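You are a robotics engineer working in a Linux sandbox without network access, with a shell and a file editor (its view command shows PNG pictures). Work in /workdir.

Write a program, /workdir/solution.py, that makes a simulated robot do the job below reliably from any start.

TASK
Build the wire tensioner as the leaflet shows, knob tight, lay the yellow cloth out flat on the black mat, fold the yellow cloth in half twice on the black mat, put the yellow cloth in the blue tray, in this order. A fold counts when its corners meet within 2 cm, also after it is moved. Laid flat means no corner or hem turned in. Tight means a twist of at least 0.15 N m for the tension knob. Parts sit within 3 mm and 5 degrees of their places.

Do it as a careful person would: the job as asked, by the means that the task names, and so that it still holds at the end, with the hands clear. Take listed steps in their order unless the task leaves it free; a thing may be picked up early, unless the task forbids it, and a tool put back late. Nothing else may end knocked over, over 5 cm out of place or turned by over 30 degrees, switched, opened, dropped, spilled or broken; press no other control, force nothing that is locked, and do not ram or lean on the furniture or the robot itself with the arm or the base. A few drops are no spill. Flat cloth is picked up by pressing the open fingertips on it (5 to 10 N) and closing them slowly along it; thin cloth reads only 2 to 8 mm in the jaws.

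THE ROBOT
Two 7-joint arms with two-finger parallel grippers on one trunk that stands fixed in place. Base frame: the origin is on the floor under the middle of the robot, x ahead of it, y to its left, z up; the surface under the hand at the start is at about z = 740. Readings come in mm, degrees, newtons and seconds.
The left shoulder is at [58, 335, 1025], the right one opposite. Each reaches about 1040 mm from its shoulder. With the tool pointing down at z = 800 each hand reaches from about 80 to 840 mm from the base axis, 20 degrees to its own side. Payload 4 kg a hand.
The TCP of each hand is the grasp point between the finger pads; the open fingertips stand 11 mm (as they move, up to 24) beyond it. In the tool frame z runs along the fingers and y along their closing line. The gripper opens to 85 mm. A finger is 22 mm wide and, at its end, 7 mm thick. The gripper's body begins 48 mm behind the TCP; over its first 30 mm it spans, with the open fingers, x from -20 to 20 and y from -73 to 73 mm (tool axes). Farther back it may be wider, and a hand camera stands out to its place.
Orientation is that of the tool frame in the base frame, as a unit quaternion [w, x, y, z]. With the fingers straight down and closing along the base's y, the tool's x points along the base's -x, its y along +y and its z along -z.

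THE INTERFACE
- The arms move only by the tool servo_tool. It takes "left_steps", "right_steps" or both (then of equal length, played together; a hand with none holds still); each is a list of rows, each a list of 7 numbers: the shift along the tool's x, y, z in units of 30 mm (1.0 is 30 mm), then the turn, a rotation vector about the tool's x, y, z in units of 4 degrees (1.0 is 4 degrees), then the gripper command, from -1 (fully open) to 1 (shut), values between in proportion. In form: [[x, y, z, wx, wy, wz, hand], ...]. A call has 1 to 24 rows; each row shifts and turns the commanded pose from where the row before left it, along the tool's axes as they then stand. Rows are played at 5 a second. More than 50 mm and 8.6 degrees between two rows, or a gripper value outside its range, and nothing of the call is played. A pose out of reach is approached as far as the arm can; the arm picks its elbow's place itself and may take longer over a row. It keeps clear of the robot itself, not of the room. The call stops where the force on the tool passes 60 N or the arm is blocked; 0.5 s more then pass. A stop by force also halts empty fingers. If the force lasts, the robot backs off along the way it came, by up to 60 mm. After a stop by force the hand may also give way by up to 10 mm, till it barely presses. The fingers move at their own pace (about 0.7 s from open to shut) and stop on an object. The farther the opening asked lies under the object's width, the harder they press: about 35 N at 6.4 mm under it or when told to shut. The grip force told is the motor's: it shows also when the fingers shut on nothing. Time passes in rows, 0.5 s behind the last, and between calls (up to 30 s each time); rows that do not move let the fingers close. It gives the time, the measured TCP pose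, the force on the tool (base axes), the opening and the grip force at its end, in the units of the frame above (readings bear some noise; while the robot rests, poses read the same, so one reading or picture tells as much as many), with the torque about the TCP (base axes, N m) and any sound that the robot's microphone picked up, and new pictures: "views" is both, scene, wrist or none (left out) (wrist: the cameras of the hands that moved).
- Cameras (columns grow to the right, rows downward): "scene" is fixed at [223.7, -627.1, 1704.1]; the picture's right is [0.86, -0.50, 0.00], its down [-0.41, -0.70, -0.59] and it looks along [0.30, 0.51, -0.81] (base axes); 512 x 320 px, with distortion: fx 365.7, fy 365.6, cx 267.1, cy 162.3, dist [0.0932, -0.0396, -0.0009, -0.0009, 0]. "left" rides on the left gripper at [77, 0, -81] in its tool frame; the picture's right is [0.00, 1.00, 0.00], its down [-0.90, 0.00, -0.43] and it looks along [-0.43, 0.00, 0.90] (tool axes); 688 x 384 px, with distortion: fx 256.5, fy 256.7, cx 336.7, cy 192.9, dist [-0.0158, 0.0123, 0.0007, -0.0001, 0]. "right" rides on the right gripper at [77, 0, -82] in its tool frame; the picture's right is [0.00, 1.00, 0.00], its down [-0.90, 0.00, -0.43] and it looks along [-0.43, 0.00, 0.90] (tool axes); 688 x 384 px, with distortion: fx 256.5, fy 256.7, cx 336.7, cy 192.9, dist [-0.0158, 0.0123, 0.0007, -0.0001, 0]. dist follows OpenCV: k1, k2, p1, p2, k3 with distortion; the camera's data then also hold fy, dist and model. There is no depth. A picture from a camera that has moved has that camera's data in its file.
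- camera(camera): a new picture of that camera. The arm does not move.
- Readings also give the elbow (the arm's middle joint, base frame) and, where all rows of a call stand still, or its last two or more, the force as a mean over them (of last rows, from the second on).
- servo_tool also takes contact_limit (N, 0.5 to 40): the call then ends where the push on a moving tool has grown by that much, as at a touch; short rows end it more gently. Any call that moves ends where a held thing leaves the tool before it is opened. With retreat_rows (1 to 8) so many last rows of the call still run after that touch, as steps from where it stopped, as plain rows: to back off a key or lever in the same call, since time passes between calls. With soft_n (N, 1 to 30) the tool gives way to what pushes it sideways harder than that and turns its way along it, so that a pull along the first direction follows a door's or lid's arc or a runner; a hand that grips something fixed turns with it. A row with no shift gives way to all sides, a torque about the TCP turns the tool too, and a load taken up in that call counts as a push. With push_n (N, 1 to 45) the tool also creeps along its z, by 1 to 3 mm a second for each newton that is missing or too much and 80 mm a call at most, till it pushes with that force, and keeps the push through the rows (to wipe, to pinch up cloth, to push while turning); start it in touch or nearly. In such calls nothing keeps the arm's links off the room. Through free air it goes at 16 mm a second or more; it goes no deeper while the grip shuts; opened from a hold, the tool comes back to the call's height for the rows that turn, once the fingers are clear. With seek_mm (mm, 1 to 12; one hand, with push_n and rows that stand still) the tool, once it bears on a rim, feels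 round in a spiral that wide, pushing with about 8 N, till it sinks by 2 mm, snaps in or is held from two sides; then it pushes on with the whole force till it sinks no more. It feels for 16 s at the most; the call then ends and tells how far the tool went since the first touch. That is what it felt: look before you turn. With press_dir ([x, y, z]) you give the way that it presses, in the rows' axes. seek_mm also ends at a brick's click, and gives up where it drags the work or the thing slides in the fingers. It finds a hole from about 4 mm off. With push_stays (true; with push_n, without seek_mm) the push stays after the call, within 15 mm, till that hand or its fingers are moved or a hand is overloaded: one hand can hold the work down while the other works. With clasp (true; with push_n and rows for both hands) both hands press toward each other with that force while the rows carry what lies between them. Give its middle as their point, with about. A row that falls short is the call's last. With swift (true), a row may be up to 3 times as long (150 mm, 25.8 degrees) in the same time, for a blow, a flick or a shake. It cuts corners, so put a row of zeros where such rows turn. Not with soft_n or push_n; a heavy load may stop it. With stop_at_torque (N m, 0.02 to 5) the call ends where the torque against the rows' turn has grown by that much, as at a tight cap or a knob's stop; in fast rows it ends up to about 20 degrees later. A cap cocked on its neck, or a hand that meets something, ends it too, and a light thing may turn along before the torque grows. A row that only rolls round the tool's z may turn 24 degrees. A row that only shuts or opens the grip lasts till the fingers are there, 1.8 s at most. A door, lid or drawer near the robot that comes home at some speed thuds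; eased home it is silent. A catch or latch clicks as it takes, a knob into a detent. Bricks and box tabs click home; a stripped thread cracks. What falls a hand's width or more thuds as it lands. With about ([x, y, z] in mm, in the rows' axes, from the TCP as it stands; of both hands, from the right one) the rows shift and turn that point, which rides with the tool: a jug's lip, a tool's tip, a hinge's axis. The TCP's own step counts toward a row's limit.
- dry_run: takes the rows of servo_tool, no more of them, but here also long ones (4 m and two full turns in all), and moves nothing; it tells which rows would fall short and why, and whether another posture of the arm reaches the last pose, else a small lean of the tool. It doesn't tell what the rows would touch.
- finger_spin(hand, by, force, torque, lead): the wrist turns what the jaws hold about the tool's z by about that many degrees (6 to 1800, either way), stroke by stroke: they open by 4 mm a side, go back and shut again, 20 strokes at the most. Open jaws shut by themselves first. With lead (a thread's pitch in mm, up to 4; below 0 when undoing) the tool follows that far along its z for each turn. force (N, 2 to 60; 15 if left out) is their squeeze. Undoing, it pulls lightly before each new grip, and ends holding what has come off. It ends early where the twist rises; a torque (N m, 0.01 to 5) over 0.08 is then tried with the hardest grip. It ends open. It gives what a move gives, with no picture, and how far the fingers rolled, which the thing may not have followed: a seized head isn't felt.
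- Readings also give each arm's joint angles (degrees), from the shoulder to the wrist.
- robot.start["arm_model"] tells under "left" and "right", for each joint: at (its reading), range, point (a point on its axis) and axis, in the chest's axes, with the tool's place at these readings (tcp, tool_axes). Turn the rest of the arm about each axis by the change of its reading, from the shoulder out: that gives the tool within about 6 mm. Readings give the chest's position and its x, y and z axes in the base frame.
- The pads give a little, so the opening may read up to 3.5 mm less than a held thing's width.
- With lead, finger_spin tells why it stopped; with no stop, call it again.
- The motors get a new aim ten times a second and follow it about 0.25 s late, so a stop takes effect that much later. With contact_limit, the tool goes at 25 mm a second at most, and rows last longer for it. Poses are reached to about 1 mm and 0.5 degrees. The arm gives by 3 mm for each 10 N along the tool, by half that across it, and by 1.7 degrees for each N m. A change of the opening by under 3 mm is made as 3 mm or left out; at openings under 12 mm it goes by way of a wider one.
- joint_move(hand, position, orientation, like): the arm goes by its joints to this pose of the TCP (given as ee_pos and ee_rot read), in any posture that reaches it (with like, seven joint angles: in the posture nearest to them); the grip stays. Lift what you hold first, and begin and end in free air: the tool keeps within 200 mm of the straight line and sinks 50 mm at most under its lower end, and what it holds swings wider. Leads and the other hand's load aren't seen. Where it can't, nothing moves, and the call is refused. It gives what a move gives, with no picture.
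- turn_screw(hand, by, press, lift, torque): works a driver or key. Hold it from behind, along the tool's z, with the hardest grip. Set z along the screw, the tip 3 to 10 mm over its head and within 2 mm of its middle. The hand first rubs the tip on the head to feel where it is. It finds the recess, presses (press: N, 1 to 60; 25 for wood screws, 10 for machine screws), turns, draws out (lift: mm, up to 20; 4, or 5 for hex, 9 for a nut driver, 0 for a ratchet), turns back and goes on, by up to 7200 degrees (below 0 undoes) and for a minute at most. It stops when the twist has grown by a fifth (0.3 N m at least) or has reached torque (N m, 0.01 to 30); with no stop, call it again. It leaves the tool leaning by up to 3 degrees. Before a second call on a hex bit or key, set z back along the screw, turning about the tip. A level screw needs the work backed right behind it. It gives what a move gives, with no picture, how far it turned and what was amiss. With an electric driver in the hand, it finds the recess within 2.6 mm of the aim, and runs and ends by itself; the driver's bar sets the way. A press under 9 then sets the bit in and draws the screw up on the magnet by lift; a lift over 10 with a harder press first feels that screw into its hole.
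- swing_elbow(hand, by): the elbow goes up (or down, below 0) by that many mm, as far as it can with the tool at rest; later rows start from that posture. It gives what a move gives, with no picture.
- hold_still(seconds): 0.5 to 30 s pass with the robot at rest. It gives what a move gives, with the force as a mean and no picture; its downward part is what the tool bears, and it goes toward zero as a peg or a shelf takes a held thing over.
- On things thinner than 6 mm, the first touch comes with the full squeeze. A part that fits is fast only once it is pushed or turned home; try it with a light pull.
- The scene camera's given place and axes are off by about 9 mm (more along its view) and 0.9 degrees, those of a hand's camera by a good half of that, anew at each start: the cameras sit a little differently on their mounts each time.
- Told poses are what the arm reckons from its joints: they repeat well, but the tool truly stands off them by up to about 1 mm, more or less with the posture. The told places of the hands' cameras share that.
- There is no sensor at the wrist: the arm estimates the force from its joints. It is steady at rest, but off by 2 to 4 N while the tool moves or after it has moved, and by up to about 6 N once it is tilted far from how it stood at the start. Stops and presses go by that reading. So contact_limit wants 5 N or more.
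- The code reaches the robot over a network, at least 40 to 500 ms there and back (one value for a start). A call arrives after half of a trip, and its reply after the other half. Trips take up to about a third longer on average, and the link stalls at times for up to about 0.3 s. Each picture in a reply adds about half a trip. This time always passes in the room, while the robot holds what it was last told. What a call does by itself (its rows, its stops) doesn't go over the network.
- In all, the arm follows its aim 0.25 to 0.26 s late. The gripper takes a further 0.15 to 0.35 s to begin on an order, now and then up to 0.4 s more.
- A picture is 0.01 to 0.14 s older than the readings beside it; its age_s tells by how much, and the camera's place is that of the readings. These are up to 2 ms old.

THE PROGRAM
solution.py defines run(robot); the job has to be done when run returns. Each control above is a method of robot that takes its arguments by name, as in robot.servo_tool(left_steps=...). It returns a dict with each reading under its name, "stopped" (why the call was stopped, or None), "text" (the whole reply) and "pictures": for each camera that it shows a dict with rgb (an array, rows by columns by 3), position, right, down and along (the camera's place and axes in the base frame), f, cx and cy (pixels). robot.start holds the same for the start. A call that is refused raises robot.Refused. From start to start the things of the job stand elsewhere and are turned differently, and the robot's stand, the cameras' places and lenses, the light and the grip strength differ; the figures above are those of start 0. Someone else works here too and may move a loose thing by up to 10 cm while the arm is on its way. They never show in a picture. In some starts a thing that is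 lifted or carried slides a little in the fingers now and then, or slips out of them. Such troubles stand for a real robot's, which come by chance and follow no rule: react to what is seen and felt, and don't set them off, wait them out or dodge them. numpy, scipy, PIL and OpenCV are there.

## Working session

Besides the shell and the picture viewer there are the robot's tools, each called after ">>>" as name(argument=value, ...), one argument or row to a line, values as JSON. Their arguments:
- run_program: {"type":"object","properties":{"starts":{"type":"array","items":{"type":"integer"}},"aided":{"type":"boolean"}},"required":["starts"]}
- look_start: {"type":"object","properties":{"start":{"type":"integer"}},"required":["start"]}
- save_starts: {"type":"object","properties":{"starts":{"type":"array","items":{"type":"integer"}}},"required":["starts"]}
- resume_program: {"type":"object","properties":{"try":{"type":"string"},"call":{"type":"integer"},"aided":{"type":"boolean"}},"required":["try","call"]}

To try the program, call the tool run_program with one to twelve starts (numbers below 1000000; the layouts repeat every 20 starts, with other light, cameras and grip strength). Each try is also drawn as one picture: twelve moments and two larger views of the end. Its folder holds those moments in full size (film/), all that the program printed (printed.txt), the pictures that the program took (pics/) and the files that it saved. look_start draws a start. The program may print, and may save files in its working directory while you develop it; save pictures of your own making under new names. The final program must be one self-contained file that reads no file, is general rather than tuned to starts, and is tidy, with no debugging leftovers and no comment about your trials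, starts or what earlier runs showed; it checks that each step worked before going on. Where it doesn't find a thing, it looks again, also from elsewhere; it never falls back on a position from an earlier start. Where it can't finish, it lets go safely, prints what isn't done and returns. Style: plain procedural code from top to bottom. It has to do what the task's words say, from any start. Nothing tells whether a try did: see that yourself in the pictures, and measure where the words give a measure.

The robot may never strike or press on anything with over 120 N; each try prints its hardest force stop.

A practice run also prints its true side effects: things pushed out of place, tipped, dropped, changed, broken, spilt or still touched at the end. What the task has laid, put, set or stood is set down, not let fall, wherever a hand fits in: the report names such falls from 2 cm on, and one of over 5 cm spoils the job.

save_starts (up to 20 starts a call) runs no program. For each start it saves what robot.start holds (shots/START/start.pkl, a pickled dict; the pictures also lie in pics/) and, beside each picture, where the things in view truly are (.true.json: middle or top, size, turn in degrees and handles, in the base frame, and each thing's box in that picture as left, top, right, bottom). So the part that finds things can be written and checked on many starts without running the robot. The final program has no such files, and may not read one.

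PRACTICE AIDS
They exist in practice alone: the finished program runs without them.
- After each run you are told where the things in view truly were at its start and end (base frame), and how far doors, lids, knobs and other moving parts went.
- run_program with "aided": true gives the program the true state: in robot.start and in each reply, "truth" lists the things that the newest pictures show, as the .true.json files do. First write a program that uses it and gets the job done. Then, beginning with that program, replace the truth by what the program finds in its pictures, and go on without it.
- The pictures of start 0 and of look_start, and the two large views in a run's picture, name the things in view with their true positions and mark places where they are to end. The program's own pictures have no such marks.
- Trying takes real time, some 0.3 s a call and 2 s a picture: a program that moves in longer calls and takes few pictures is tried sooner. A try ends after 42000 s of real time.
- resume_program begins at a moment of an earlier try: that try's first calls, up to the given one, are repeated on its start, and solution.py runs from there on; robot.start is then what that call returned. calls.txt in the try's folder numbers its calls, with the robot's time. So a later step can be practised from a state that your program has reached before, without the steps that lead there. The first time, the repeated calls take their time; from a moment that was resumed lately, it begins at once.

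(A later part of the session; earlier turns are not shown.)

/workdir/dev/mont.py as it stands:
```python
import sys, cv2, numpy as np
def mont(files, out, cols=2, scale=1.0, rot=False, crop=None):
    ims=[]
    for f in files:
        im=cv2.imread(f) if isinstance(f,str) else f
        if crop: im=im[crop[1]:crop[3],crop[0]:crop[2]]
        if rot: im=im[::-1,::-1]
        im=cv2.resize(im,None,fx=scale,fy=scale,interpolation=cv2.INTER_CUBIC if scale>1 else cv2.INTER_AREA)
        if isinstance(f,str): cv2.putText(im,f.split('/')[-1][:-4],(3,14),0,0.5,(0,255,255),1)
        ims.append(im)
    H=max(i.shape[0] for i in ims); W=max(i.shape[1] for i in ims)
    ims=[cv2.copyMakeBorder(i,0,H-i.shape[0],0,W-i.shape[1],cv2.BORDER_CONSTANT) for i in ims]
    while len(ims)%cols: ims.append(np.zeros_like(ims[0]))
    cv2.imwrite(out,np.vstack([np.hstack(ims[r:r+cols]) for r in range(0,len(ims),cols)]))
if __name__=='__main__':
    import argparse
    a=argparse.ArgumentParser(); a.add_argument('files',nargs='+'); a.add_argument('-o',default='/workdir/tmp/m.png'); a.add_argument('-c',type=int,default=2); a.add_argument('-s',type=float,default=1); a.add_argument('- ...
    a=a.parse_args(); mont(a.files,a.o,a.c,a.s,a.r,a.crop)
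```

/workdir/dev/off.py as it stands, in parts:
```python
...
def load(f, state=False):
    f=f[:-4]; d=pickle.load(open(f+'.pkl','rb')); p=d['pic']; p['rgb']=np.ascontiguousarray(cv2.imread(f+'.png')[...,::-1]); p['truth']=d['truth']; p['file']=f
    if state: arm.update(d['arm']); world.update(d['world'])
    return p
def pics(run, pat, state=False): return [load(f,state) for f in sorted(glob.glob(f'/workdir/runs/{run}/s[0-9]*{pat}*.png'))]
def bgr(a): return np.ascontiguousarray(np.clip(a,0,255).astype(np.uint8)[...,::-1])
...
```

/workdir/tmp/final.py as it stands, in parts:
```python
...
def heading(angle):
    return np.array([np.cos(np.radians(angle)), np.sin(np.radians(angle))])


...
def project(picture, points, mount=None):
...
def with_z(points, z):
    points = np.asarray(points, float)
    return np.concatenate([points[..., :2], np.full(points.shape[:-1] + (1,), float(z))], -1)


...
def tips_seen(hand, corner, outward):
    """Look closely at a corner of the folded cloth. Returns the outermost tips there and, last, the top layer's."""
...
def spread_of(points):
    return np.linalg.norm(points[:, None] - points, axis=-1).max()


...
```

```bash
cd /workdir/dev; cat p7*.py
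```

```text
# ---------------------------------------------------------------- folding the cloth

STRIP_TURN = 10.0       # how far the cloth folded once lies turned on the mat
SHEAR = -9.3            # how far its far hem should lie to the left of the near one before that fold
FACE_LEAN = 44.0        # the tool's lean when it takes layers by their faces
LANDING = (26.0, 33.5)  # where the left fingertips land, inward from the two hems of the lower layers
MEET = 17.0             # the most that corners may seem to lie apart

# The second fold's stations: the share of the way still to go, the left hand's height and lean, and how far
# the right hand is nearer the robot, higher and swung round.
ARC = ((0.85, 65, 25, 85, 17, 20),
       (0.68, 88, 15, 88, 18, 55),
       (0.42, 102, 5, 92, 30, 90),
       (0.22, 66, 0, 98, 16, 90),
       (0.08, 28, 0, 102, 4, 90))


def slide_off(hands, way):
    """Open the tilted jaws, the lower fingers staying where they are, and draw them back from the cloth."""
    steps = {}
    for hand in hands:
        upward = float(np.sign(axes_of(arm[hand]["pose"])[:2, 1] @ -way))
        rows = [(upward * 4, 0, 10), (upward * 4, 0, 18), (upward * 4, 0, 26)] + [(0, 0, 26)] * 2 + [(0, -8, 26)] * 8
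        steps[hand + "_steps"] = [[0.0, y / 30, z / 30, 0.0, 0.0, 0.0, grip_for(gap)] for y, z, gap in rows]
        arm[hand]["grip"] = grip_for(26)
    note(bot.servo_tool(**steps))


def corners_to_fold(outline):
    """The flat cloth's corners, named as they will lie once its long sides run from right to left."""
    return np.roll(corners_of(outline), int(full_sides(outline)[0] == LONG_SIDE), 0)


def shear_of(corners):
    """How far the far hem lies to the left of the near one."""
    return (corners[1:3].mean(0) - corners[[0, 3]].mean(0)) @ unit(corners[2:].sum(0) - corners[:2].sum(0))


def square_up(outline):
    """Stretch the flat cloth along a diagonal till it has the slight shear with which its layers will meet. Returns its outline.

    Some of the stretch springs back at once, and some when the cloth is lifted."""
    aim = SHEAR - 0.4 * shear_of(corners_to_fold(outline))
    for spring in (3, 8, 11):
        corners = corners_to_fold(outline)
        excess = shear_of(corners) - aim
        log("shear", round(shear_of(corners), 1), round(spring, 1), round(tshear(), 1), *flatness())
        if abs(excess) < 3:
            break
        ends = sorted(corners[[3, 1]] if excess > 0 else corners[[2, 0]], key=lambda end: -end[1])
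        outward = unit(ends[0] - ends[1])
        press_and_draw({hand: end - 20 * SIDE[hand] * outward for hand, end in zip(HANDS, ends)},
                       {hand: min(0.65 * abs(excess) + spring, 22) * SIDE[hand] * outward for hand in HANDS}, 12)
        outline = look_at_mat()
        tlog("VIEW")
        if outline is None:
            break
    else: log("shear", round(shear_of(corners_to_fold(outline)), 1), 0, round(tshear(), 1), *flatness())
    return outline


def first_fold(outline):
    """Pinch up the middles of the short hems and trail the doubled cloth down, its crease toward the robot."""
    corners = corners_to_fold(outline)
    middles = {"left": corners[2:].mean(0), "right": corners[:2].mean(0)}
    across = unit(middles["left"] - middles["right"])
    along = heading(bearing(across) - 90)
    pinches = {hand: dict(pinch_from(middle - 10 * SIDE[hand] * across - PINCH_GAP / 2 * along, along, 0.5),
                          yaw=90 * SIDE[hand] + bearing(along)) for hand, middle in middles.items()}
    if not pinch_up(pinches):
        return False
    _, half, _, yaws = held_pair()
    way, hanging, (mat_x, mat_y) = heading(180 + STRIP_TURN), SHORT_SIDE / 2 - 17, world["mat"]["middle"]
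    right_end = min(max(mat_y - 190, world["foot"]["middle"][1] + 120), mat_y + 185 - LONG_SIDE)
    end = np.array([max(440, mat_x - 140), right_end + LONG_SIDE / 2])
    stations = [pair_poses(end - back * way, half + 4, STRIP_TURN, height, yaws, height < 50, lean_toward(way, -tilt))
                for back, height, tilt in ((hanging + 30, hanging - 12, 12), (65, 45, 25), (30, 16, 25), (0, 5, 25))]
    if not lift_pair(end - (hanging + 100) * way, STRIP_TURN, hanging + 18, 4):
        return False
    tsee("hang")
    if not carry(stations, 22):
        return False
    slide_off(HANDS, way)
    return True


def free_corner(near, outward):
    """Look from outside at the left end of the doubled cloth. Returns its far corner, or None."""
    arm["left"]["grip"] = -1.0
    travel("left", viewing_pose(near + 110 * outward, world["table"] + 270, bearing(outward), 45), over_stud(), step=48, within=15)
    outline = cloth_in([shoot("left")], near, 150)
    return None if outline is None else outline[np.argmax(outline @ heading(bearing(outward) - 45))]


def slide_to_corner(corner, top, far):
    """Put the left hand's open jaws over the hem that rises from a corner to its top, slide down it and shut them near the corner.

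    Returns whether they hold both layers."""
    inward, yaw = heading(bearing(far) - 90), bearing(far) + 180
    foot = with_z(corner, world["mat_z"] + 3)
    hem, fingers = unit(top - foot), unit([*inward, -1 / np.tan(np.radians(FACE_LEAN))])
    closing = unit(np.cross(hem, fingers))
    axes = np.column_stack([np.cross(closing, fingers), closing, fingers])

    def on_hem(gap, depth=28):
        return pose_from(foot + 53 / hem[2] * hem - 12 * closing + (depth - tip_reach(gap)) * fingers, axes, yaw)

    def at_corner(gap):
        return finger_pose(corner - 22 * far + 24 * inward, 8, gap, yaw, lean_toward(inward, FACE_LEAN), -inward)

    arm["left"]["grip"] = grip_for(70)
    if not (go("left", on_hem(70, -65), on_hem(70, -30)) and go("left", on_hem(70), step=8)):
        log("under missed", on_hem(70), arm["left"]["pose"], arm["left"]["joints"])
        return False
    tlayers("under", "left")
    work_jaws("left", on_hem, [70, 60, 50, 40, 30, 30])
    if not go("left", at_corner(30), step=6):
        log("slide missed", at_corner(30), arm["left"]["pose"], arm["left"]["joints"])
        return False
    tlayers("slid", "left")
    work_jaws("left", at_corner, [30, 20, 10, 0, 0, 0])
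    tlayers("shut", "left")
    return 1.8 < arm["left"]["gap"] < 12


def take_corner(free, creased):
    """Raise the crease's left end with the right hand, so that the left hand can take the free corner by its faces.

    Returns whether it holds both layers there. If not, both hands have let go."""
    far = unit(free - creased)
    inward, yaw = heading(bearing(far) - 90), bearing(far) - 90
    spot, shift = creased + 12 * inward + 22 * far, 23 * far + 22 * inward
    raised = tip_pose("right", spot + shift, 105, yaw, lean=lean_toward(far, 22) + lean_toward(inward, -20))
    park("left")
    held = take_folded_edge("right", spot, far, yaw, 44, 2)
    if held and carry([{"right": raised}], 12) and arm["right"]["gap"] > 1.3:
        corner = free_corner(free - 30 * far - 20 * inward, -inward)
        tlayers("raised", None)
        if corner is not None and distance(corner, free) < 80:
            if slide_to_corner(corner, with_z(creased + shift + 22 * far, world["mat_z"] + 105), far):
                return True
            slide_off(["left"], -inward)
            park("left")
    if held:
        go("right", tip_pose("right", spot - 11 * far, 12, yaw), step=12)
    set_jaws({"right": 44})
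    return False


def corner_below(near, far, way):
    """The lower layers' far corner, as the left camera sees it past its fingers. If it does not show, it is under them."""
    yellow, _, places = yellow_in(shoot("left"), near, 75, world["mat_z"] + 2)
    ahead = ((places - fingertips("left")) @ way > 15) & (within_rectangle(places, world["mat"]) > -8)
    points = places[largest(opened(yellow, 1) & ahead)]
    log("below", near, len(points) and points[np.argmax(points @ (far + way))])
    return points[np.argmax(points @ (far + way))] if len(points) > 100 else fingertips("left") + LANDING[0] * far


def lay_over(hand, way):
    """Open the jaws on a hem that stands up between them, and push it over with the finger that is behind it."""
    place, yaw, lean = fingertips(hand), arm[hand]["pose"][3], arm[hand]["pose"][4:]
    work_jaws(hand, lambda gap: finger_pose(place, 0.2 * gap, gap, yaw, lean, -way), [0, 10, 20, 30, 30])
    tlayers("opened", hand)
    go(hand, *(finger_pose(place + on * way, up, 30, yaw, lean, -way) for on, up in ((20, 27), (25, 70))), step=10)


def second_fold(outline):
    """Turn the left half of the doubled cloth over onto the right half, corner on corner. Returns whether it got there.

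    On the way the right hand swings round till both hold the cloth in one plane."""
    corners = corners_of(outline)
    world["bottom corner"] = corners[1]
    if not take_corner(corners[2], corners[3]):
        return False
    corner, far, span = corners[1], unit(corners[1] - corners[0]), distance(*corners[1:3]) - 40
    way, yaw = heading(bearing(far) - 90), bearing(far) + 180

    def over(share, height, lean, apart=104, higher=3, swing=90):
        spot = corner - LANDING[0] * far - (LANDING[1] + share * span) * way
        return {"left": tip_pose("left", spot, height, yaw, lean=lean_toward(way, lean)),
                "right": tip_pose("right", spot - apart * far + 10 * way, height + higher, yaw - 270 - swing,
                                  lean=lean_toward(way, lean - 0.4 * (90 - swing)) + lean_toward(far, min(20 + swing / 4, 35)))}

    for stations in (ARC[:2], ARC[2:4], ARC[4:]):
        if not carry([over(*station) for station in stations], 15, ["left"]):
            return False
        corner = corner_below(corner, far, way)
        tlayers("arc", None)
    tlayers("over", None)
    if not carry([over(*ARC[-1]), over(0.017, 20, -8), over(0, 9, -12)], 9, ["left"]):
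        return False
    tlayers("both", "right")
    lay_over("right", way)
    park("right")
    world["bottom corner"] = corner_below(corner, far, way) - far + way
    tlayers("lean", None)
    lay_over("left", way)
    return True


def is_strip(outline):
    """Whether the outline is that of the cloth folded once, with no layer standing out from the other."""
    if outline is None:
        return False
    log("folded?", sides_of(outline) - (150, 340, 150, 340), round(area_of(outline) / 51000, 3))
    off = np.abs(sides_of(outline) - 2 * (SHORT_SIDE / 2, LONG_SIDE))
    return np.all(off < 2 * (12, 18)) and 0.43 < share_of(outline) < 0.6


def is_packet(outline, least):
    """Whether the outline is that of the cloth folded twice, and covers at least this share of the open cloth."""
    if outline is None:
        return False
    sides = cv2.minAreaRect(np.float32(outline))[1]
    log("packet?", np.round(sides), round(share_of(outline), 3))
    return 135 < min(sides) and max(sides) < 205 and least < share_of(outline) < 0.3


def corner_views(hand, corner, outward):
    """Three close pictures of a corner: one from straight above, and one aslant from outside each of its hems."""
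    middle, side = middle_yaw(hand, corner), heading(bearing(outward) + 90)
    yaw, pictures = middle + wrap(bearing(-outward) - middle), []
    arm[hand]["grip"] = 1.0
    for offset in (12 * outward, 95 * outward + 85 * side, 95 * outward - 85 * side):
        spots = [corner + share * offset - CAMERA_OFFSET * outward for share in (1, 0.85, 0.7, 0.5, 0.3, 0)]
        spot = next((xy for xy in spots if room_for_hand(xy, yaw, 0, [], tall_things()) > 12), spots[-1])
        travel(hand, pose_at(spot, world["table"] + 71, yaw), over_stud(), step=48)
        pictures.append(shoot(hand))
    return pictures


def hem_starts(picture, middle):
    """For the pixels round a middle, how clearly a hem runs from each both down to the left and down to the right."""
    shade = np.log(cv2.getRectSubPix(np.float32(picture["rgb"] @ [1, 0.5, 0]), (161, 161), tuple(middle)) + 15)
    dv, du, dvv, duv, duu = (ndimage.gaussian_filter(shade, 0.9, order) for order in ((1, 0), (0, 1), (2, 0), (1, 1), (0, 2)))
    du, dv = (slope - ndimage.median_filter(slope, 15) for slope in (du, dv))
    grain, clearest = np.median(np.abs(duu + dvv)[90:130, 60:100]) + 1e-4, {-1: 0, 1: 0}
    for side in clearest:
        for slant in range(22, 73, 5):
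            v, u = heading(side * slant)
            across = np.hypot(v * du - u * dv, 1.5 * (v * v * duu - 2 * u * v * duv + u * u * dvv))
            line = np.tanh(np.maximum(across - 2 * np.abs(u * du + v * dv) - grain, 0) / (3 * grain))
            ray = cv2.line(np.zeros((51, 51)), *(np.int32(16 * (25 + reach * np.array([u, v]))) for reach in (2, 24)), 1, shift=4)
            clearest[side] = np.maximum(clearest[side], cv2.filter2D(np.float32(line), -1, ray / ray.sum()))
    return np.minimum(*clearest.values())


def tips_seen(hand, corner, outward):
    """Look closely at a corner of the folded cloth. Returns the outermost tips there and, last, the top layer's."""
    centre = with_z(corner - 10 * outward, world["mat_z"])
    points, yellow, clear, rows = centre + np.moveaxis(np.mgrid[-45:45, -45:45, 0:45], 0, -1), True, 0, 0
    for picture in corner_views(hand, corner, outward):
        middle, pixels = project(picture, centre + (0, 0, 10)).round(), project(picture, points)
        red, _, blue = np.moveaxis(sample(blur(np.float32(picture["rgb"]), 0.6), pixels), -1, 0)
        yellow = yellow & (red - blue > 0.3 * (red + blue) + 6)
        clear = clear + sample(hem_starts(picture, middle), pixels - middle + 80) / 3
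        rows = rows + (pixels - middle)[..., 1] / 3
    ranks = [np.where(largest(yellow), points @ [*heading(bearing(outward) + turn), -0.25], -np.inf) for turn in (-30, 0, 30)]
    ranks.append(np.where(ndimage.binary_dilation(yellow, iterations=2) & (clear > 0.65), clear + 0.02 * rows, clear - 9))
    return points.reshape(-1, 3)[[np.argmax(rank) for rank in ranks]]


def spread_of(points):
    return np.linalg.norm(points[:, None] - points, axis=-1).max()


def pat(hand, corner, outward):
    """Brush the shut fingers outward just over a corner's raised tips and press them down."""
    press = fit_hand(hand, {"at": corner - 24 * outward, "line": bearing(outward), "gap": 0}, 0, corner - 90 * outward)
    if press and hover({hand: dict(press, at=corner - 90 * outward)}, 60):
        poses = [tip_pose(hand, corner - back * outward, height, press["yaw"])
                 for back, height in ((85, 28), (55, 19), (26, 16), (24, 2))]
        go(hand, *poses[:-1], step=8)
        lower(hand, poses[-1], 4, 6)
    else: log("no pat", press)


def settled_tips(hand, outline, which):
    """The tips at one of the folded cloth's corners, after a pat if they stand up, and the directions in which its hems run out."""
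    corners = corners_of(outline)
    outward = outward_at(corners, which)
    park(HANDS[hand == "left"])
    tips = tips_seen(hand, corners[which], outward)
    for _ in range(2):
        if spread_of(tips) > MEET - 3 and np.ptp(tips[:, 2]) > 8:
            tlayers("PAT%d" % spread_of(tips), None)
            pat(hand, tips[1, :2], outward)
            tips = tips_seen(hand, tips[1, :2], outward)
    tlayers("TIPS%d" % spread_of(tips), None)
    return tips, np.array([heading(bearing(outward) + turn) for turn in (45, -45)])


def ends_meet(outline):
    """Whether, at both ends of the cloth folded once, the upper layer's tip lies close to the outermost ones."""
    for hand, which in (("left", 2), ("right", 1)):
        tips = settled_tips(hand, outline, which)[0]
        log("END", hand, np.linalg.norm(tips - tips[-1], axis=1).max().round(1))
        if np.linalg.norm(tips - tips[-1], axis=1).max() > MEET:
            return False
    return True


def corners_meet(tips, hems):
    """Whether these tips lie close to each other and to the bottom corner, which the upper layers cover."""
    bottom = with_z(((tips[:, :2] @ hems.T).max(0) - world["covered"]) @ hems, tips[:, 2].min())
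    log("MET", apart()["max"], "seen", round(spread_of(tips), 1), "with bottom", round(spread_of(np.vstack([tips, bottom])), 1), "covered", world["covered"], "bottom err", tbottom(bottom, hems))
    return spread_of(np.vstack([tips, bottom])) < MEET


# ---------------------------------------------------------------- putting the cloth in the tray

OVERHANG = 34.0


def find_tray():
    """Look over the table for the blue tray, and then at it from straight above. Returns it and that picture."""
    arm["left"]["grip"] = -1.0
    for spot in ((-70, 370), (60, 480), (-140, 500), (60, 280), (0, 600)):
        xy = world["mat"]["middle"] + spot
        for _ in range(3):
            travel("left", viewing_pose(xy + (0, 70), world["table"] + 400, 90, 20), over_stud(), step=48, within=15)
            picture = shoot("left")
            tray = box_in(picture, "tray", xy, 360)
            log("tray", tray)
            if tray is None:
                break
            if distance(tray["middle"], xy) < 50:
                note_rim(tray)
                return tray, picture
            xy = tray["middle"]
    raise Trouble("the blue tray was not found")


def look_down_on(xy):
    """A picture from the left camera, from straight above a place near the table's edge."""
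    arm["left"]["grip"] = -1.0
    travel("left", viewing_pose(xy, world["table"] + 280, 60, 15), over_stud(), step=48, within=15)
    return shoot("left")


def find_edge():
    """The spot on the table's near edge, in front of the mat, at which the left hand has room to lean along that edge."""
    mat = world["mat"]
    ahead, left = heading(mat["yaw"]), heading(mat["yaw"] + 90)
    spot = mat["middle"] - mat["sides"][0] / 2 * ahead + min(15, 50 - mat["middle"][1]) * left
    picture = look_down_on(spot - 60 * left)
    places = spot - np.arange(-12, 120, 0.5)[:, None, None] * ahead - np.arange(0, 120, 2)[:, None] * left
    red, _, blue = np.median(sample(np.float32(picture["rgb"]), project(picture, with_z(places, world["table"]))), axis=1).T
    redder = red - blue * np.exp(arm["left"]["cast"])
    beyond = (redder < 0.56 * redder[:70].max()) & (np.arange(len(redder)) > redder[:70].argmax())
    log("edge", places[np.argmax(beyond), 0], (red - blue)[:80:6].round())
    if redder[:70].max() < 15 or not beyond.any():
        raise Trouble("the table's edge was not found")
    edge = places[np.argmax(beyond), 0]
    world["rims"] = np.vstack([world["rims"], edge + np.arange(-300, 300, 5)[:, None] * left])
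    return edge


def slide_to_edge(outline, which, edge):
    """Press the fingertips on the folded cloth near a corner and slide it till that corner juts out over the table's edge."""
    corners, ahead = corners_of(outline), heading(world["mat"]["yaw"])
    hem = bearing(corners[which] - corners[which - 1])
    axes = np.array([heading(hem), heading(hem - 90)])
    corner = (outline[np.linalg.norm(outline - corners[which], axis=1) < 25] @ axes.T).max(0) @ axes
    turn = wrap(world["mat"]["yaw"] - 95 - hem)
    overhang = OVERHANG + 0.6 * world["covered"][1]
    spot, goal = corner + 81 * heading(hem + 130), edge - overhang * ahead + 81 * heading(hem + turn + 130)
    press = fit_hand("left", {"at": spot, "line": hem, "gap": 50}, turn, goal + 70 * ahead)
    if press and hover({"left": press}, 40):
        lower("left", tip_pose("left", spot, -4, press["yaw"], level=True), 5, 7)
        first = arm["left"]["pose"]
        last = pose_at(goal, first[2], first[3] + turn)
        follow({"left": [first] * 3 + [pose_at(0.2 * spot + 0.8 * goal, *last[2:4]), last]}, 18, push_n=6)
        DBG["far"] += turn; DBG["holder"] = "left"; tlayers("slid", "left")
    else: log("no slide", press)


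def take_overhang(corner, edge):
    """Dip the lower finger beside the table's edge, bring it up under the corner that juts out and shut the jaws on its faces."""
    ahead, left, yaw = heading(world["mat"]["yaw"]), heading(world["mat"]["yaw"] + 90), world["mat"]["yaw"] + 180
    hem = edge - 17.5 * ahead + ((corner - edge) @ left) * left

    def under(depth, height, gap=70):
        return finger_pose(hem + depth * left, height, gap, yaw, lean_toward(left, FACE_LEAN), -left)

    arm["left"]["grip"] = grip_for(70)
    if not travel("left", under(-18, 25), over_stud(), step=48):
        log("no dip", arm["left"]["pose"], arm["left"]["joints"])
        return False
    if lower("left", under(-18, -36), 5, 14) and miss("left", under(-18, -36)) > 12:
        log("dip stopped", arm["left"]["pose"], arm["left"]["force"])
        return False
    tlayers("down", "left")
    go("left", under(24, -36), step=6)
    tlayers("under", "left")
    go("left", under(33, 6), step=5)
    tlayers("up", "left")
    work_jaws("left", lambda gap: under(33, 6, gap), [70, 60, 50, 40, 30, 20, 10, 0, 0, 0])
    tlayers("shut", "left")
    return arm["left"]["gap"] > 2


def left_behind(edge):
    """Whether the left camera, looking in under the lifted corners, sees a layer still lying at the table's edge."""
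    yellow = yellow_in(shoot("left"), edge + (12, 18), 9, world["mat_z"])[0]
    tlayers("behind%.2f" % yellow.mean(), None)
    return yellow.mean() > 0.5


def lay_in_tray(tray, edge):
    """Let the folded cloth hang from its four corners and trail it down across the tray's floor. Returns whether it got there."""
    start, here, diagonal = fingertips("left"), arm["left"]["pose"], heading(world["mat"]["yaw"] + 40)
    places = [(start + on * diagonal, height) for on, height in ((24, 70), (65, 150), (110, 235))]
    places.append((tray["middle"] + (50, -310), 235))
    lifting = [{"left": tip_pose("left", xy, height, here[3], lean=here[4:])} for xy, height in places]
    if not carry(lifting[:1], 18) or left_behind(edge) or not carry(lifting[1:], 18):
        return False
    seen = box_in(shoot("left"), "tray", tray["middle"], 300)
    log("tray again", seen); tlayers("hang", None)
    if seen and distance(seen["middle"] + (0, 7), tray["middle"]) > 16:
        tray = dict(seen, middle=seen["middle"] + (0, 7))
    way, yaw, inward = heading(tray["yaw"] - 126), tray["yaw"] + 195, heading(tray["yaw"] + 105)
    end = tray["middle"] + 67 * heading(tray["yaw"] - 140)
    laying = [tip_pose("left", end - back * way, height, yaw, lean=lean_toward(inward, lean))
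              for back, height, lean in ((160, 235, 55), (140, 172, 52), (70, 88, 46), (20, 30, 40), (0, 4, 37))]
    if not carry([{"left": pose} for pose in laying], 20):
        return False
    tlayers("laid", "left")
    work_jaws("left", lambda gap: finger_pose(end, 0, gap, yaw, laying[-1][4:], -inward), [0, 8, 16, 24, 24])
    tlayers("opened", "left")
    go("left", arm["left"]["pose"] + [*(58 * heading(tray["yaw"] - 138)), 3, 0, 0, 0], step=6)
    tlayers("off", "left")
    return True


def put_in_tray(outline):
    """Take the folded cloth by its free corners at the table's edge and lay it in the tray. Returns whether it got there."""
    park("right")
    tray, edge = find_tray()[0], find_edge()
    slide_to_edge(outline, 1, edge)
    for _ in range(3):
        outline = cloth_in([look_down_on(edge)], edge, 260)
        tlayers("over", None)
        if outline is None or distance(corners_of(outline)[0], edge) > 120:
            break
        corner = corners_of(outline)[0]
        log("corner", corner - edge)
        if ((outline - edge) @ heading(world["mat"]["yaw"])).min() > 0:
            slide_to_edge(outline, 0, edge)
        elif take_overhang(corner, edge):
            return lay_in_tray(tray, edge)
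        else:
            slide_off(["left"], heading(world["mat"]["yaw"] - 90))
    return False
```

```bash
cd /workdir/dev; cat gn.py; cat off.py; cat c56.py; ls /workdir/runs/137_start1074 | head -300 | tr '\n' ' '
```

```text
# gn.py: perception under other exposure and cast
exec(open('/workdir/dev/off.py').read())
def log(*a): pass
def PAPER(rgb): return warmth_of(rgb) > min(arm['right']['cast'], -0.02)
def L(f):
    p=load(f,True); world.setdefault('pushes',[])
    if G is not None: p['rgb']=np.clip(p['rgb']*G[p['hand']],0,255).astype(np.uint8); world['wood']=np.clip(world['wood']*G['right'],0,255)
    for h in HANDS: arm[h]['cast']=C[h]
    return p
def F(run,pat): return sorted(glob.glob(f'/workdir/runs/{run}/s[0-9]*{pat}*.png'))
for run in sys.argv[1].split(','):
  base={}
  for target,tint in eval(sys.argv[2]):
    G=None; C=dict(left=0,right=0); g={}
    for h in HANDS:
        p=L(F(run,'l_look_for' if h=='left' else 'r_search')[0]); c=cast_of(L(F(run,h[0]+'_calib')[0])); rgb=blur(p['rgb'],2); w=(abs(warmth_of(rgb)-c-.6)<.18)&(clear_of_fingers(p)>0)
        g[h]=target/np.median(rgb[w].mean(-1))*np.exp((tint-c)*np.array([.5,0,-.5])) if target else np.ones(3)
    G=g; C={h:cast_of(L(F(run,h[0]+'_calib')[0])) for h in HANDS}; out=[]
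    m=find_mat([L(f) for f in F(run,'look_for')]); out.append(m and m['sides'])
    parts=[];paper=0;feet=[]
    for f in F(run,'r_search')[:4]:
        p=L(f); world['foot']=None; xy=p['position'][:2]; parts+=parts_in(p,xy+(0,-60),300); ft=foot_in(p,xy+(0,-60),300); feet+=[round(wrap(ft['yaw']))] if ft else []
        rgb,valid,o=top_view(p,xy+(200,0),240,world['table'],4.0); paper+=opened(closed(valid&is_paper(rgb)&PAPER(rgb),3),9).sum() if 'PAPER' in globals() else opened(closed(valid&is_paper(rgb)&(rgb[...,0]>rgb[...,2]),3),9).sum()
    out+= [''.join(sorted(q['kind'].split()[1][0] for q in distinct(parts))),feet,int(paper)]
    ins=''
    for f in F(run,'r_inspect')[:7]:
        p=L(f); q=sorted(parts_in(p,p['position'][:2],100),key=lambda q:distance(q['top'],p['position'])); ins+=q[0]['kind'].split()[1][0] if q and distance(q[0]['top'],p['position'])<30 else '-'
    out.append(ins)
    p=L(F(run,'find_heap')[0]); xy=p['position'][:2]; hp=heap_in(p,xy+(80,0),400); out+=[hp is not None and round(area_of(hp)/1000),box_in(p,'tray',xy,400) is not None,hp is not None and box_in(p,'tub',hp.mean(0),220) is not None]
    V=F(run,'look_at_mat'); out.append([o is not None and round(share_of(o),3) for o in (cloth_in([L(V[k]),L(V[k+1])],world['mat']['middle'],330) for k in (2,10))])
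    V=F(run,'corner_views'); T=[]
    for k in (0,3,6,9):
        P=[L(f) for f in V[k:k+3]]
        if len(P)<3: break
        corner_views=lambda *a:P; ow=-heading(P[0]['pose'][3]); T.append(round(spread_of(tips_seen('left',P[0]['pose'][:2]+65*ow,ow))))
    print(run,target,tint,*out,T,flush=True)
# offline helpers: exec(open('/workdir/dev/off.py').read())
import glob, pickle, os, sys, time
sys.path.insert(0,'/workdir/dev')
for _f in sorted(glob.glob('/workdir/dev/p[0-9]*.py')): exec(compile(open(_f).read(),_f,'exec'))
from mont import mont
np.set_printoptions(precision=2, suppress=True, linewidth=200)
def log(*a): print(*a)
def load(f, state=False):
    f=f[:-4]; d=pickle.load(open(f+'.pkl','rb')); p=d['pic']; p['rgb']=np.ascontiguousarray(cv2.imread(f+'.png')[...,::-1]); p['truth']=d['truth']; p['file']=f
    if state: arm.update(d['arm']); world.update(d['world'])
    return p
def pics(run, pat, state=False): return [load(f,state) for f in sorted(glob.glob(f'/workdir/runs/{run}/s[0-9]*{pat}*.png'))]
def bgr(a): return np.ascontiguousarray(np.clip(a,0,255).astype(np.uint8)[...,::-1])
import json
def start_pic(i,h='right'):
    s=pickle.load(open(f'/workdir/shots/{i}/start.pkl','rb')); p=dict(s['pictures'][h]); p.update(hand=h,gap=85.,file=f'shots/{i}')
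    T={}
    for x in json.load(open(f'/workdir/shots/{i}/pics/000_{h}.true.json'))['things']: T.setdefault(x['name'],[]).append(x)
    p['truth']=T; return p
def calib(r):
    for h in HANDS: arm[h]['mount']=np.zeros(6)
    world['mat']=find_mat(pics(r,'wide'))
    for h in HANDS: arm[h]['mount']=fit_mount(pics(r,h[0]+'_cal')+pics(r,h[0]+'_wide'))[0]
def fused(P, z=742.5, half=290, scale=1.0):
    c=world['mat']['middle']; out=0; tot=0
    for p in P:
        rgb,v,o=top_view(p,c,half,z,scale); g=o+scale*np.moveaxis(np.indices(v.shape),0,-1)
        w=v*np.exp(-np.linalg.norm(g-p['position'][:2],axis=-1)/3).astype(np.float64); out=out+rgb*w[...,None]; tot=tot+w
    im=bgr(out/(tot[...,None]+1e-300))
    T=[p['truth']['yellow cloth'][0] for p in P if 'yellow cloth' in p['truth']]
    if T:
        for i,k in enumerate(T[-1]['own_corners']):
            q=((np.array(k[:2])-o)/scale)[::-1].round().astype(int); cv2.circle(im,tuple(map(int,q)),4,(255,0,255),1); cv2.putText(im,str(i),(int(q[0])+5,int(q[1])),0,0.45,(255,255,0),1)
        cv2.putText(im,P[0]['file'].split('runs/')[1][:16]+' %.2f'%T[-1]['lies_open'],(3,14),0,0.5,(0,255,255),1)
    return im,o
CAP = 2000
_look = look_at_mat
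def look_at_mat():
    if DBG["time"] > CAP: raise Trouble("time cap")
    return _look()
calls.txt film film.png log.txt pics printed.txt s001_l_look_for_mat.pkl s001_l_look_for_mat.png s002_l_look_for_mat.pkl s002_l_look_for_mat.png s003_l_calibrate.pkl s003_l_calibrate.png s004_l_calibrate.pkl s004_l_calibrate.png s005_l_calibrate.pkl s005_l_calibrate.png s006_l_calibrate.pkl s006_l_calibrate.png s007_l_calibrate.pkl s007_l_calibrate.png s008_l_calibrate.pkl s008_l_calibrate.png s009_r_calibrate.pkl s009_r_calibrate.png s010_r_calibrate.pkl s010_r_calibrate.png s011_r_calibrate.pkl s011_r_calibrate.png s012_r_calibrate.pkl s012_r_calibrate.png s013_r_calibrate.pkl s013_r_calibrate.png s014_r_calibrate.pkl s014_r_calibrate.png s015_r_search_table.pkl s015_r_search_table.png s016_r_search_table.pkl s016_r_search_table.png s017_r_search_table.pkl s017_r_search_table.png s018_r_search_table.pkl s018_r_search_table.png s019_r_locate_stud.pkl s019_r_locate_stud.png s020_r_inspect_part.pkl s020_r_inspect_part.png s021_r_take_part.pkl s021_r_take_part.png s022_r_take_part.pkl s022_r_take_part.png s023_r_locate_stud.pkl s023_r_locate_stud.png s024_r_bring_over_stud.pkl s024_r_bring_over_stud.png s025_r_on_stack.pkl s025_r_on_stack.png s026_r_inspect_part.pkl s026_r_inspect_part.png s027_r_take_part.pkl s027_r_take_part.png s028_r_take_part.pkl s028_r_take_part.png s029_r_locate_stud.pkl s029_r_locate_stud.png s030_r_bring_over_stud.pkl s030_r_bring_over_stud.png s031_r_on_stack.pkl s031_r_on_stack.png s032_r_inspect_part.pkl s032_r_inspect_part.png s033_r_take_part.pkl s033_r_take_part.png s034_r_take_part.pkl s034_r_take_part.png s035_r_locate_stud.pkl s035_r_locate_stud.png s036_r_bring_over_stud.pkl s036_r_bring_over_stud.png s037_r_on_stack.pkl s037_r_on_stack.png s038_r_inspect_part.pkl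 s038_r_inspect_part.png s039_r_take_part.pkl s039_r_take_part.png s040_r_take_part.pkl s040_r_take_part.png s041_r_locate_stud.pkl s041_r_locate_stud.png s042_r_bring_over_stud.pkl s042_r_bring_over_stud.png s043_r_inspect_part.pkl s043_r_inspect_part.png s044_r_take_part.pkl s044_r_take_part.png s045_r_take_part.pkl s045_r_take_part.png s046_r_locate_stud.pkl s046_r_locate_stud.png s047_r_bring_over_stud.pkl s047_r_bring_over_stud.png s048_r_on_stack.pkl s048_r_on_stack.png s049_r_inspect_part.pkl s049_r_inspect_part.png s050_r_take_part.pkl s050_r_take_part.png s051_r_take_part.pkl s051_r_take_part.png s052_r_locate_stud.pkl s052_r_locate_stud.png s053_r_bring_over_stud.pkl s053_r_bring_over_stud.png s054_r_on_stack.pkl s054_r_on_stack.png s055_r_inspect_part.pkl s055_r_inspect_part.png s056_r_take_part.pkl s056_r_take_part.png s057_r_take_part.pkl s057_r_take_part.png s058_r_locate_stud.pkl s058_r_locate_stud.png s059_r_bring_over_stud.pkl s059_r_bring_over_stud.png s060_r_on_stack.pkl s060_r_on_stack.png s061_r_inspect_part.pkl s061_r_inspect_part.png s062_r_take_part.pkl s062_r_take_part.png s063_r_take_part.pkl s063_r_take_part.png s064_r_locate_stud.pkl s064_r_locate_stud.png s065_r_bring_over_stud.pkl s065_r_bring_over_stud.png s066_r_on_stack.pkl s066_r_on_stack.png s067_r_on_stack.pkl s067_r_on_stack.png s068_l_find_heap.pkl s068_l_find_heap.png s069_l_corner_pinch.pkl s069_l_corner_pinch.png s070_l_look_at_mat.pkl s070_l_look_at_mat.png s071_r_look_at_mat.pkl s071_r_look_at_mat.png s072_l_look_at_mat.pkl s072_l_look_at_mat.png s073_r_look_at_mat.pkl s073_r_look_at_mat.png s074_l_look_at_mat.pkl s074_l_look_at_mat.png s075_r_look_at_mat.pkl s075_r_look_at_mat.png s076_l_look_at_mat.pkl s076_l_look_at_mat.png s077_r_look_at_mat.pkl s077_r_look_at_mat.png s078_l_look_at_mat.pkl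 s078_l_look_at_mat.png s079_r_look_at_mat.pkl s079_r_look_at_mat.png s080_l_ears_of.pkl s080_l_ears_of.png s081_r_ears_of.pkl s081_r_ears_of.png s082_l_ears_of.pkl s082_l_ears_of.png s083_r_ears_of.pkl s083_r_ears_of.png s084_l_look_at_mat.pkl s084_l_look_at_mat.png s085_r_look_at_mat.pkl s085_r_look_at_mat.png s086_l_look_at_mat.pkl s086_l_look_at_mat.png s087_r_look_at_mat.pkl s087_r_look_at_mat.png s088_l_corner_views.pkl s088_l_corner_views.png s089_l_corner_views.pkl s089_l_corner_views.png s090_l_corner_views.pkl s090_l_corner_views.png s091_l_corner_views.pkl s091_l_corner_views.png s092_l_corner_views.pkl s092_l_corner_views.png s093_l_corner_views.pkl s093_l_corner_views.png s094_l_corner_views.pkl s094_l_corner_views.png s095_l_corner_views.pkl s095_l_corner_views.png s096_l_corner_views.pkl s096_l_corner_views.png s097_l_look_at_mat.pkl s097_l_look_at_mat.png s098_r_look_at_mat.pkl s098_r_look_at_mat.png s099_l_look_at_mat.pkl s099_l_look_at_mat.png s100_r_look_at_mat.pkl s100_r_look_at_mat.png s101_l_look_at_mat.pkl s101_l_look_at_mat.png s102_r_look_at_mat.pkl s102_r_look_at_mat.png s103_l_look_at_mat.pkl s103_l_look_at_mat.png s104_r_look_at_mat.pkl s104_r_look_at_mat.png s105_l_look_at_mat.pkl s105_l_look_at_mat.png s106_r_look_at_mat.pkl s106_r_look_at_mat.png s107_l_look_at_mat.pkl s107_l_look_at_mat.png s108_r_look_at_mat.pkl s108_r_look_at_mat.png s109_l_ears_of.pkl s109_l_ears_of.png s110_r_ears_of.pkl s110_r_ears_of.png s111_l_ears_of.pkl s111_l_ears_of.png s112_r_ears_of.pkl s112_r_ears_of.png s113_l_look_at_mat.pkl s113_l_look_at_mat.png s114_r_look_at_mat.pkl s114_r_look_at_mat.png s115_l_ears_of.pkl s115_l_ears_of.png s116_r_ears_of.pkl s116_r_ears_of.png s117_l_ears_of.pkl s117_l_ears_of.png s118_r_ears_of.pkl s118_r_ears_of.png s119_l_look_at_mat.pkl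 s119_l_look_at_mat.png s120_r_look_at_mat.pkl s120_r_look_at_mat.png s121_l_ears_of.pkl s121_l_ears_of.png s122_r_ears_of.pkl s122_r_ears_of.png s123_l_ears_of.pkl s123_l_ears_of.png s124_r_ears_of.pkl s124_r_ears_of.png s125_l_look_at_mat.pkl s125_l_look_at_mat.png s126_r_look_at_mat.pkl s126_r_look_at_mat.png s127_l_look_at_mat.pkl s127_l_look_at_mat.png s128_r_look_at_mat.pkl s128_r_look_at_mat.png s129_l_look_at_mat.pkl s129_l_look_at_mat.png s130_r_look_at_mat.pkl s130_r_look_at_mat.png s131_l_look_at_mat.pkl s131_l_look_at_mat.png s132_r_look_at_mat.pkl s132_r_look_at_mat.png s133_l_corner_views.pkl s133_l_corner_views.png s134_l_corner_views.pkl s134_l_corner_views.png s135_l_corner_views.pkl s135_l_corner_views.png s136_r_corner_views.pkl s136_r_corner_views.png s137_r_corner_views.pkl s137_r_corner_views.png s138_r_corner_views.pkl s138_r_corner_views.png s139_r_corner_views.pkl s139_r_corner_views.png s140_r_corner_views.pkl s140_r_corner_views.png s141_r_corner_views.pkl s141_r_corner_views.png s142_r_corner_views.pkl s142_r_corner_views.png s143_r_corner_views.pkl s143_r_corner_views.png s144_r_corner_views.pkl s144_r_corner_views.png s145_l_look_at_mat.pkl s145_l_look_at_mat.png s146_r_look_at_mat.pkl s146_r_look_at_mat.png s147_l_look_at_mat.pkl s147_l_look_at_mat.png 
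```

```bash
cd /workdir/dev; cat > tv9.py <<'E'
exec(open('/workdir/dev/off.py').read())
ims=[]
for a in sys.argv[1:]:
    run,n=a.split(':'); n=int(n)
    P=[pics(run,'')[0] for _ in ()]
    P=[load(glob.glob(f'/workdir/runs/{run}/s{k:03d}*.png')[0],True) for k in (n,n+1,n+2)]
    corner_views=lambda *a:P; ow=-heading(P[0]['pose'][3]); c=P[0]['pose'][:2]+65*ow
    T=tips_seen('left',c,ow); print(a,T,spread_of(T), np.linalg.norm(T-T[-1],axis=1).max())
    for p in P:
        im=bgr(p['rgb']); m=project(p,with_z(c-10*ow,752)).round().astype(int)
        print(' colour',p['rgb'][m[1]+25,m[0]], p['rgb'][max(m[1]-60,0),m[0]])
        im=cv2.resize(im,None,fx=2,fy=2)
        for i,t in enumerate(T): cv2.circle(im,tuple(map(int,2*project(p,t))),4,(255,0,255) if i==3 else (255,0,0),1)
        for k in p['truth']['yellow cloth'][0]['own_corners']: cv2.circle(im,tuple(map(int,2*project(p,np.array(k,float)))),2,(0,160,0),-1)
        ims.append(cv2.getRectSubPix(im,(400,330),tuple(map(float,2*m))))
cv2.imwrite('/workdir/tmp/m.png',np.vstack([np.hstack(ims[i:i+3]) for i in range(0,len(ims),3)]))
E
python3 tv9.py 137_start1074:88 137_start1074:136 137_start1072:132 137_start1099:177
```

```text
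137_start1074:88 [[540.86 147.02 758.  ]
 [540.86 147.02 758.  ]
 [536.86 148.02 759.  ]
 [552.86 169.02 749.  ]] 28.231188426986208 28.231188426986208
 colour [190 157  47] [79 84 86]
 colour [227 207 112] [ 99 107 109]
 colour [229 220 120] [ 91  99 102]
137_start1074:136 [[ 613.56 -166.34  761.  ]
 [ 613.56 -166.34  761.  ]
 [ 614.56 -162.34  761.  ]
 [ 611.56 -164.34  744.  ]] 17.378147196982766 17.378147196982766
 colour [238 192  56] [76 80 79]
 colour [254 215  87] [84 90 92]
 colour [255 255 160] [123 132 132]
137_start1072:132 [[544.78 254.22 780.2 ]
 [544.78 254.22 780.2 ]
 [544.78 254.22 780.2 ]
 [540.78 252.22 748.2 ]] 32.31098884280702 32.31098884280702
 colour [226 191  53] [77 86 81]
 colour [225 215 131] [168 140  95]
 colour [213 188  85] [149 128  93]
137_start1099:177 [[544.03 182.01 765.1 ]
 [532.03 192.01 752.1 ]
 [531.03 192.01 751.1 ]
 [539.03 194.01 746.1 ]] 23.021728866442675 23.021728866442675
 colour [255 255 118] [114 118 117]
 colour [235 187  83] [174 132  91]
 colour [255 239 104] [104 108 106]
```

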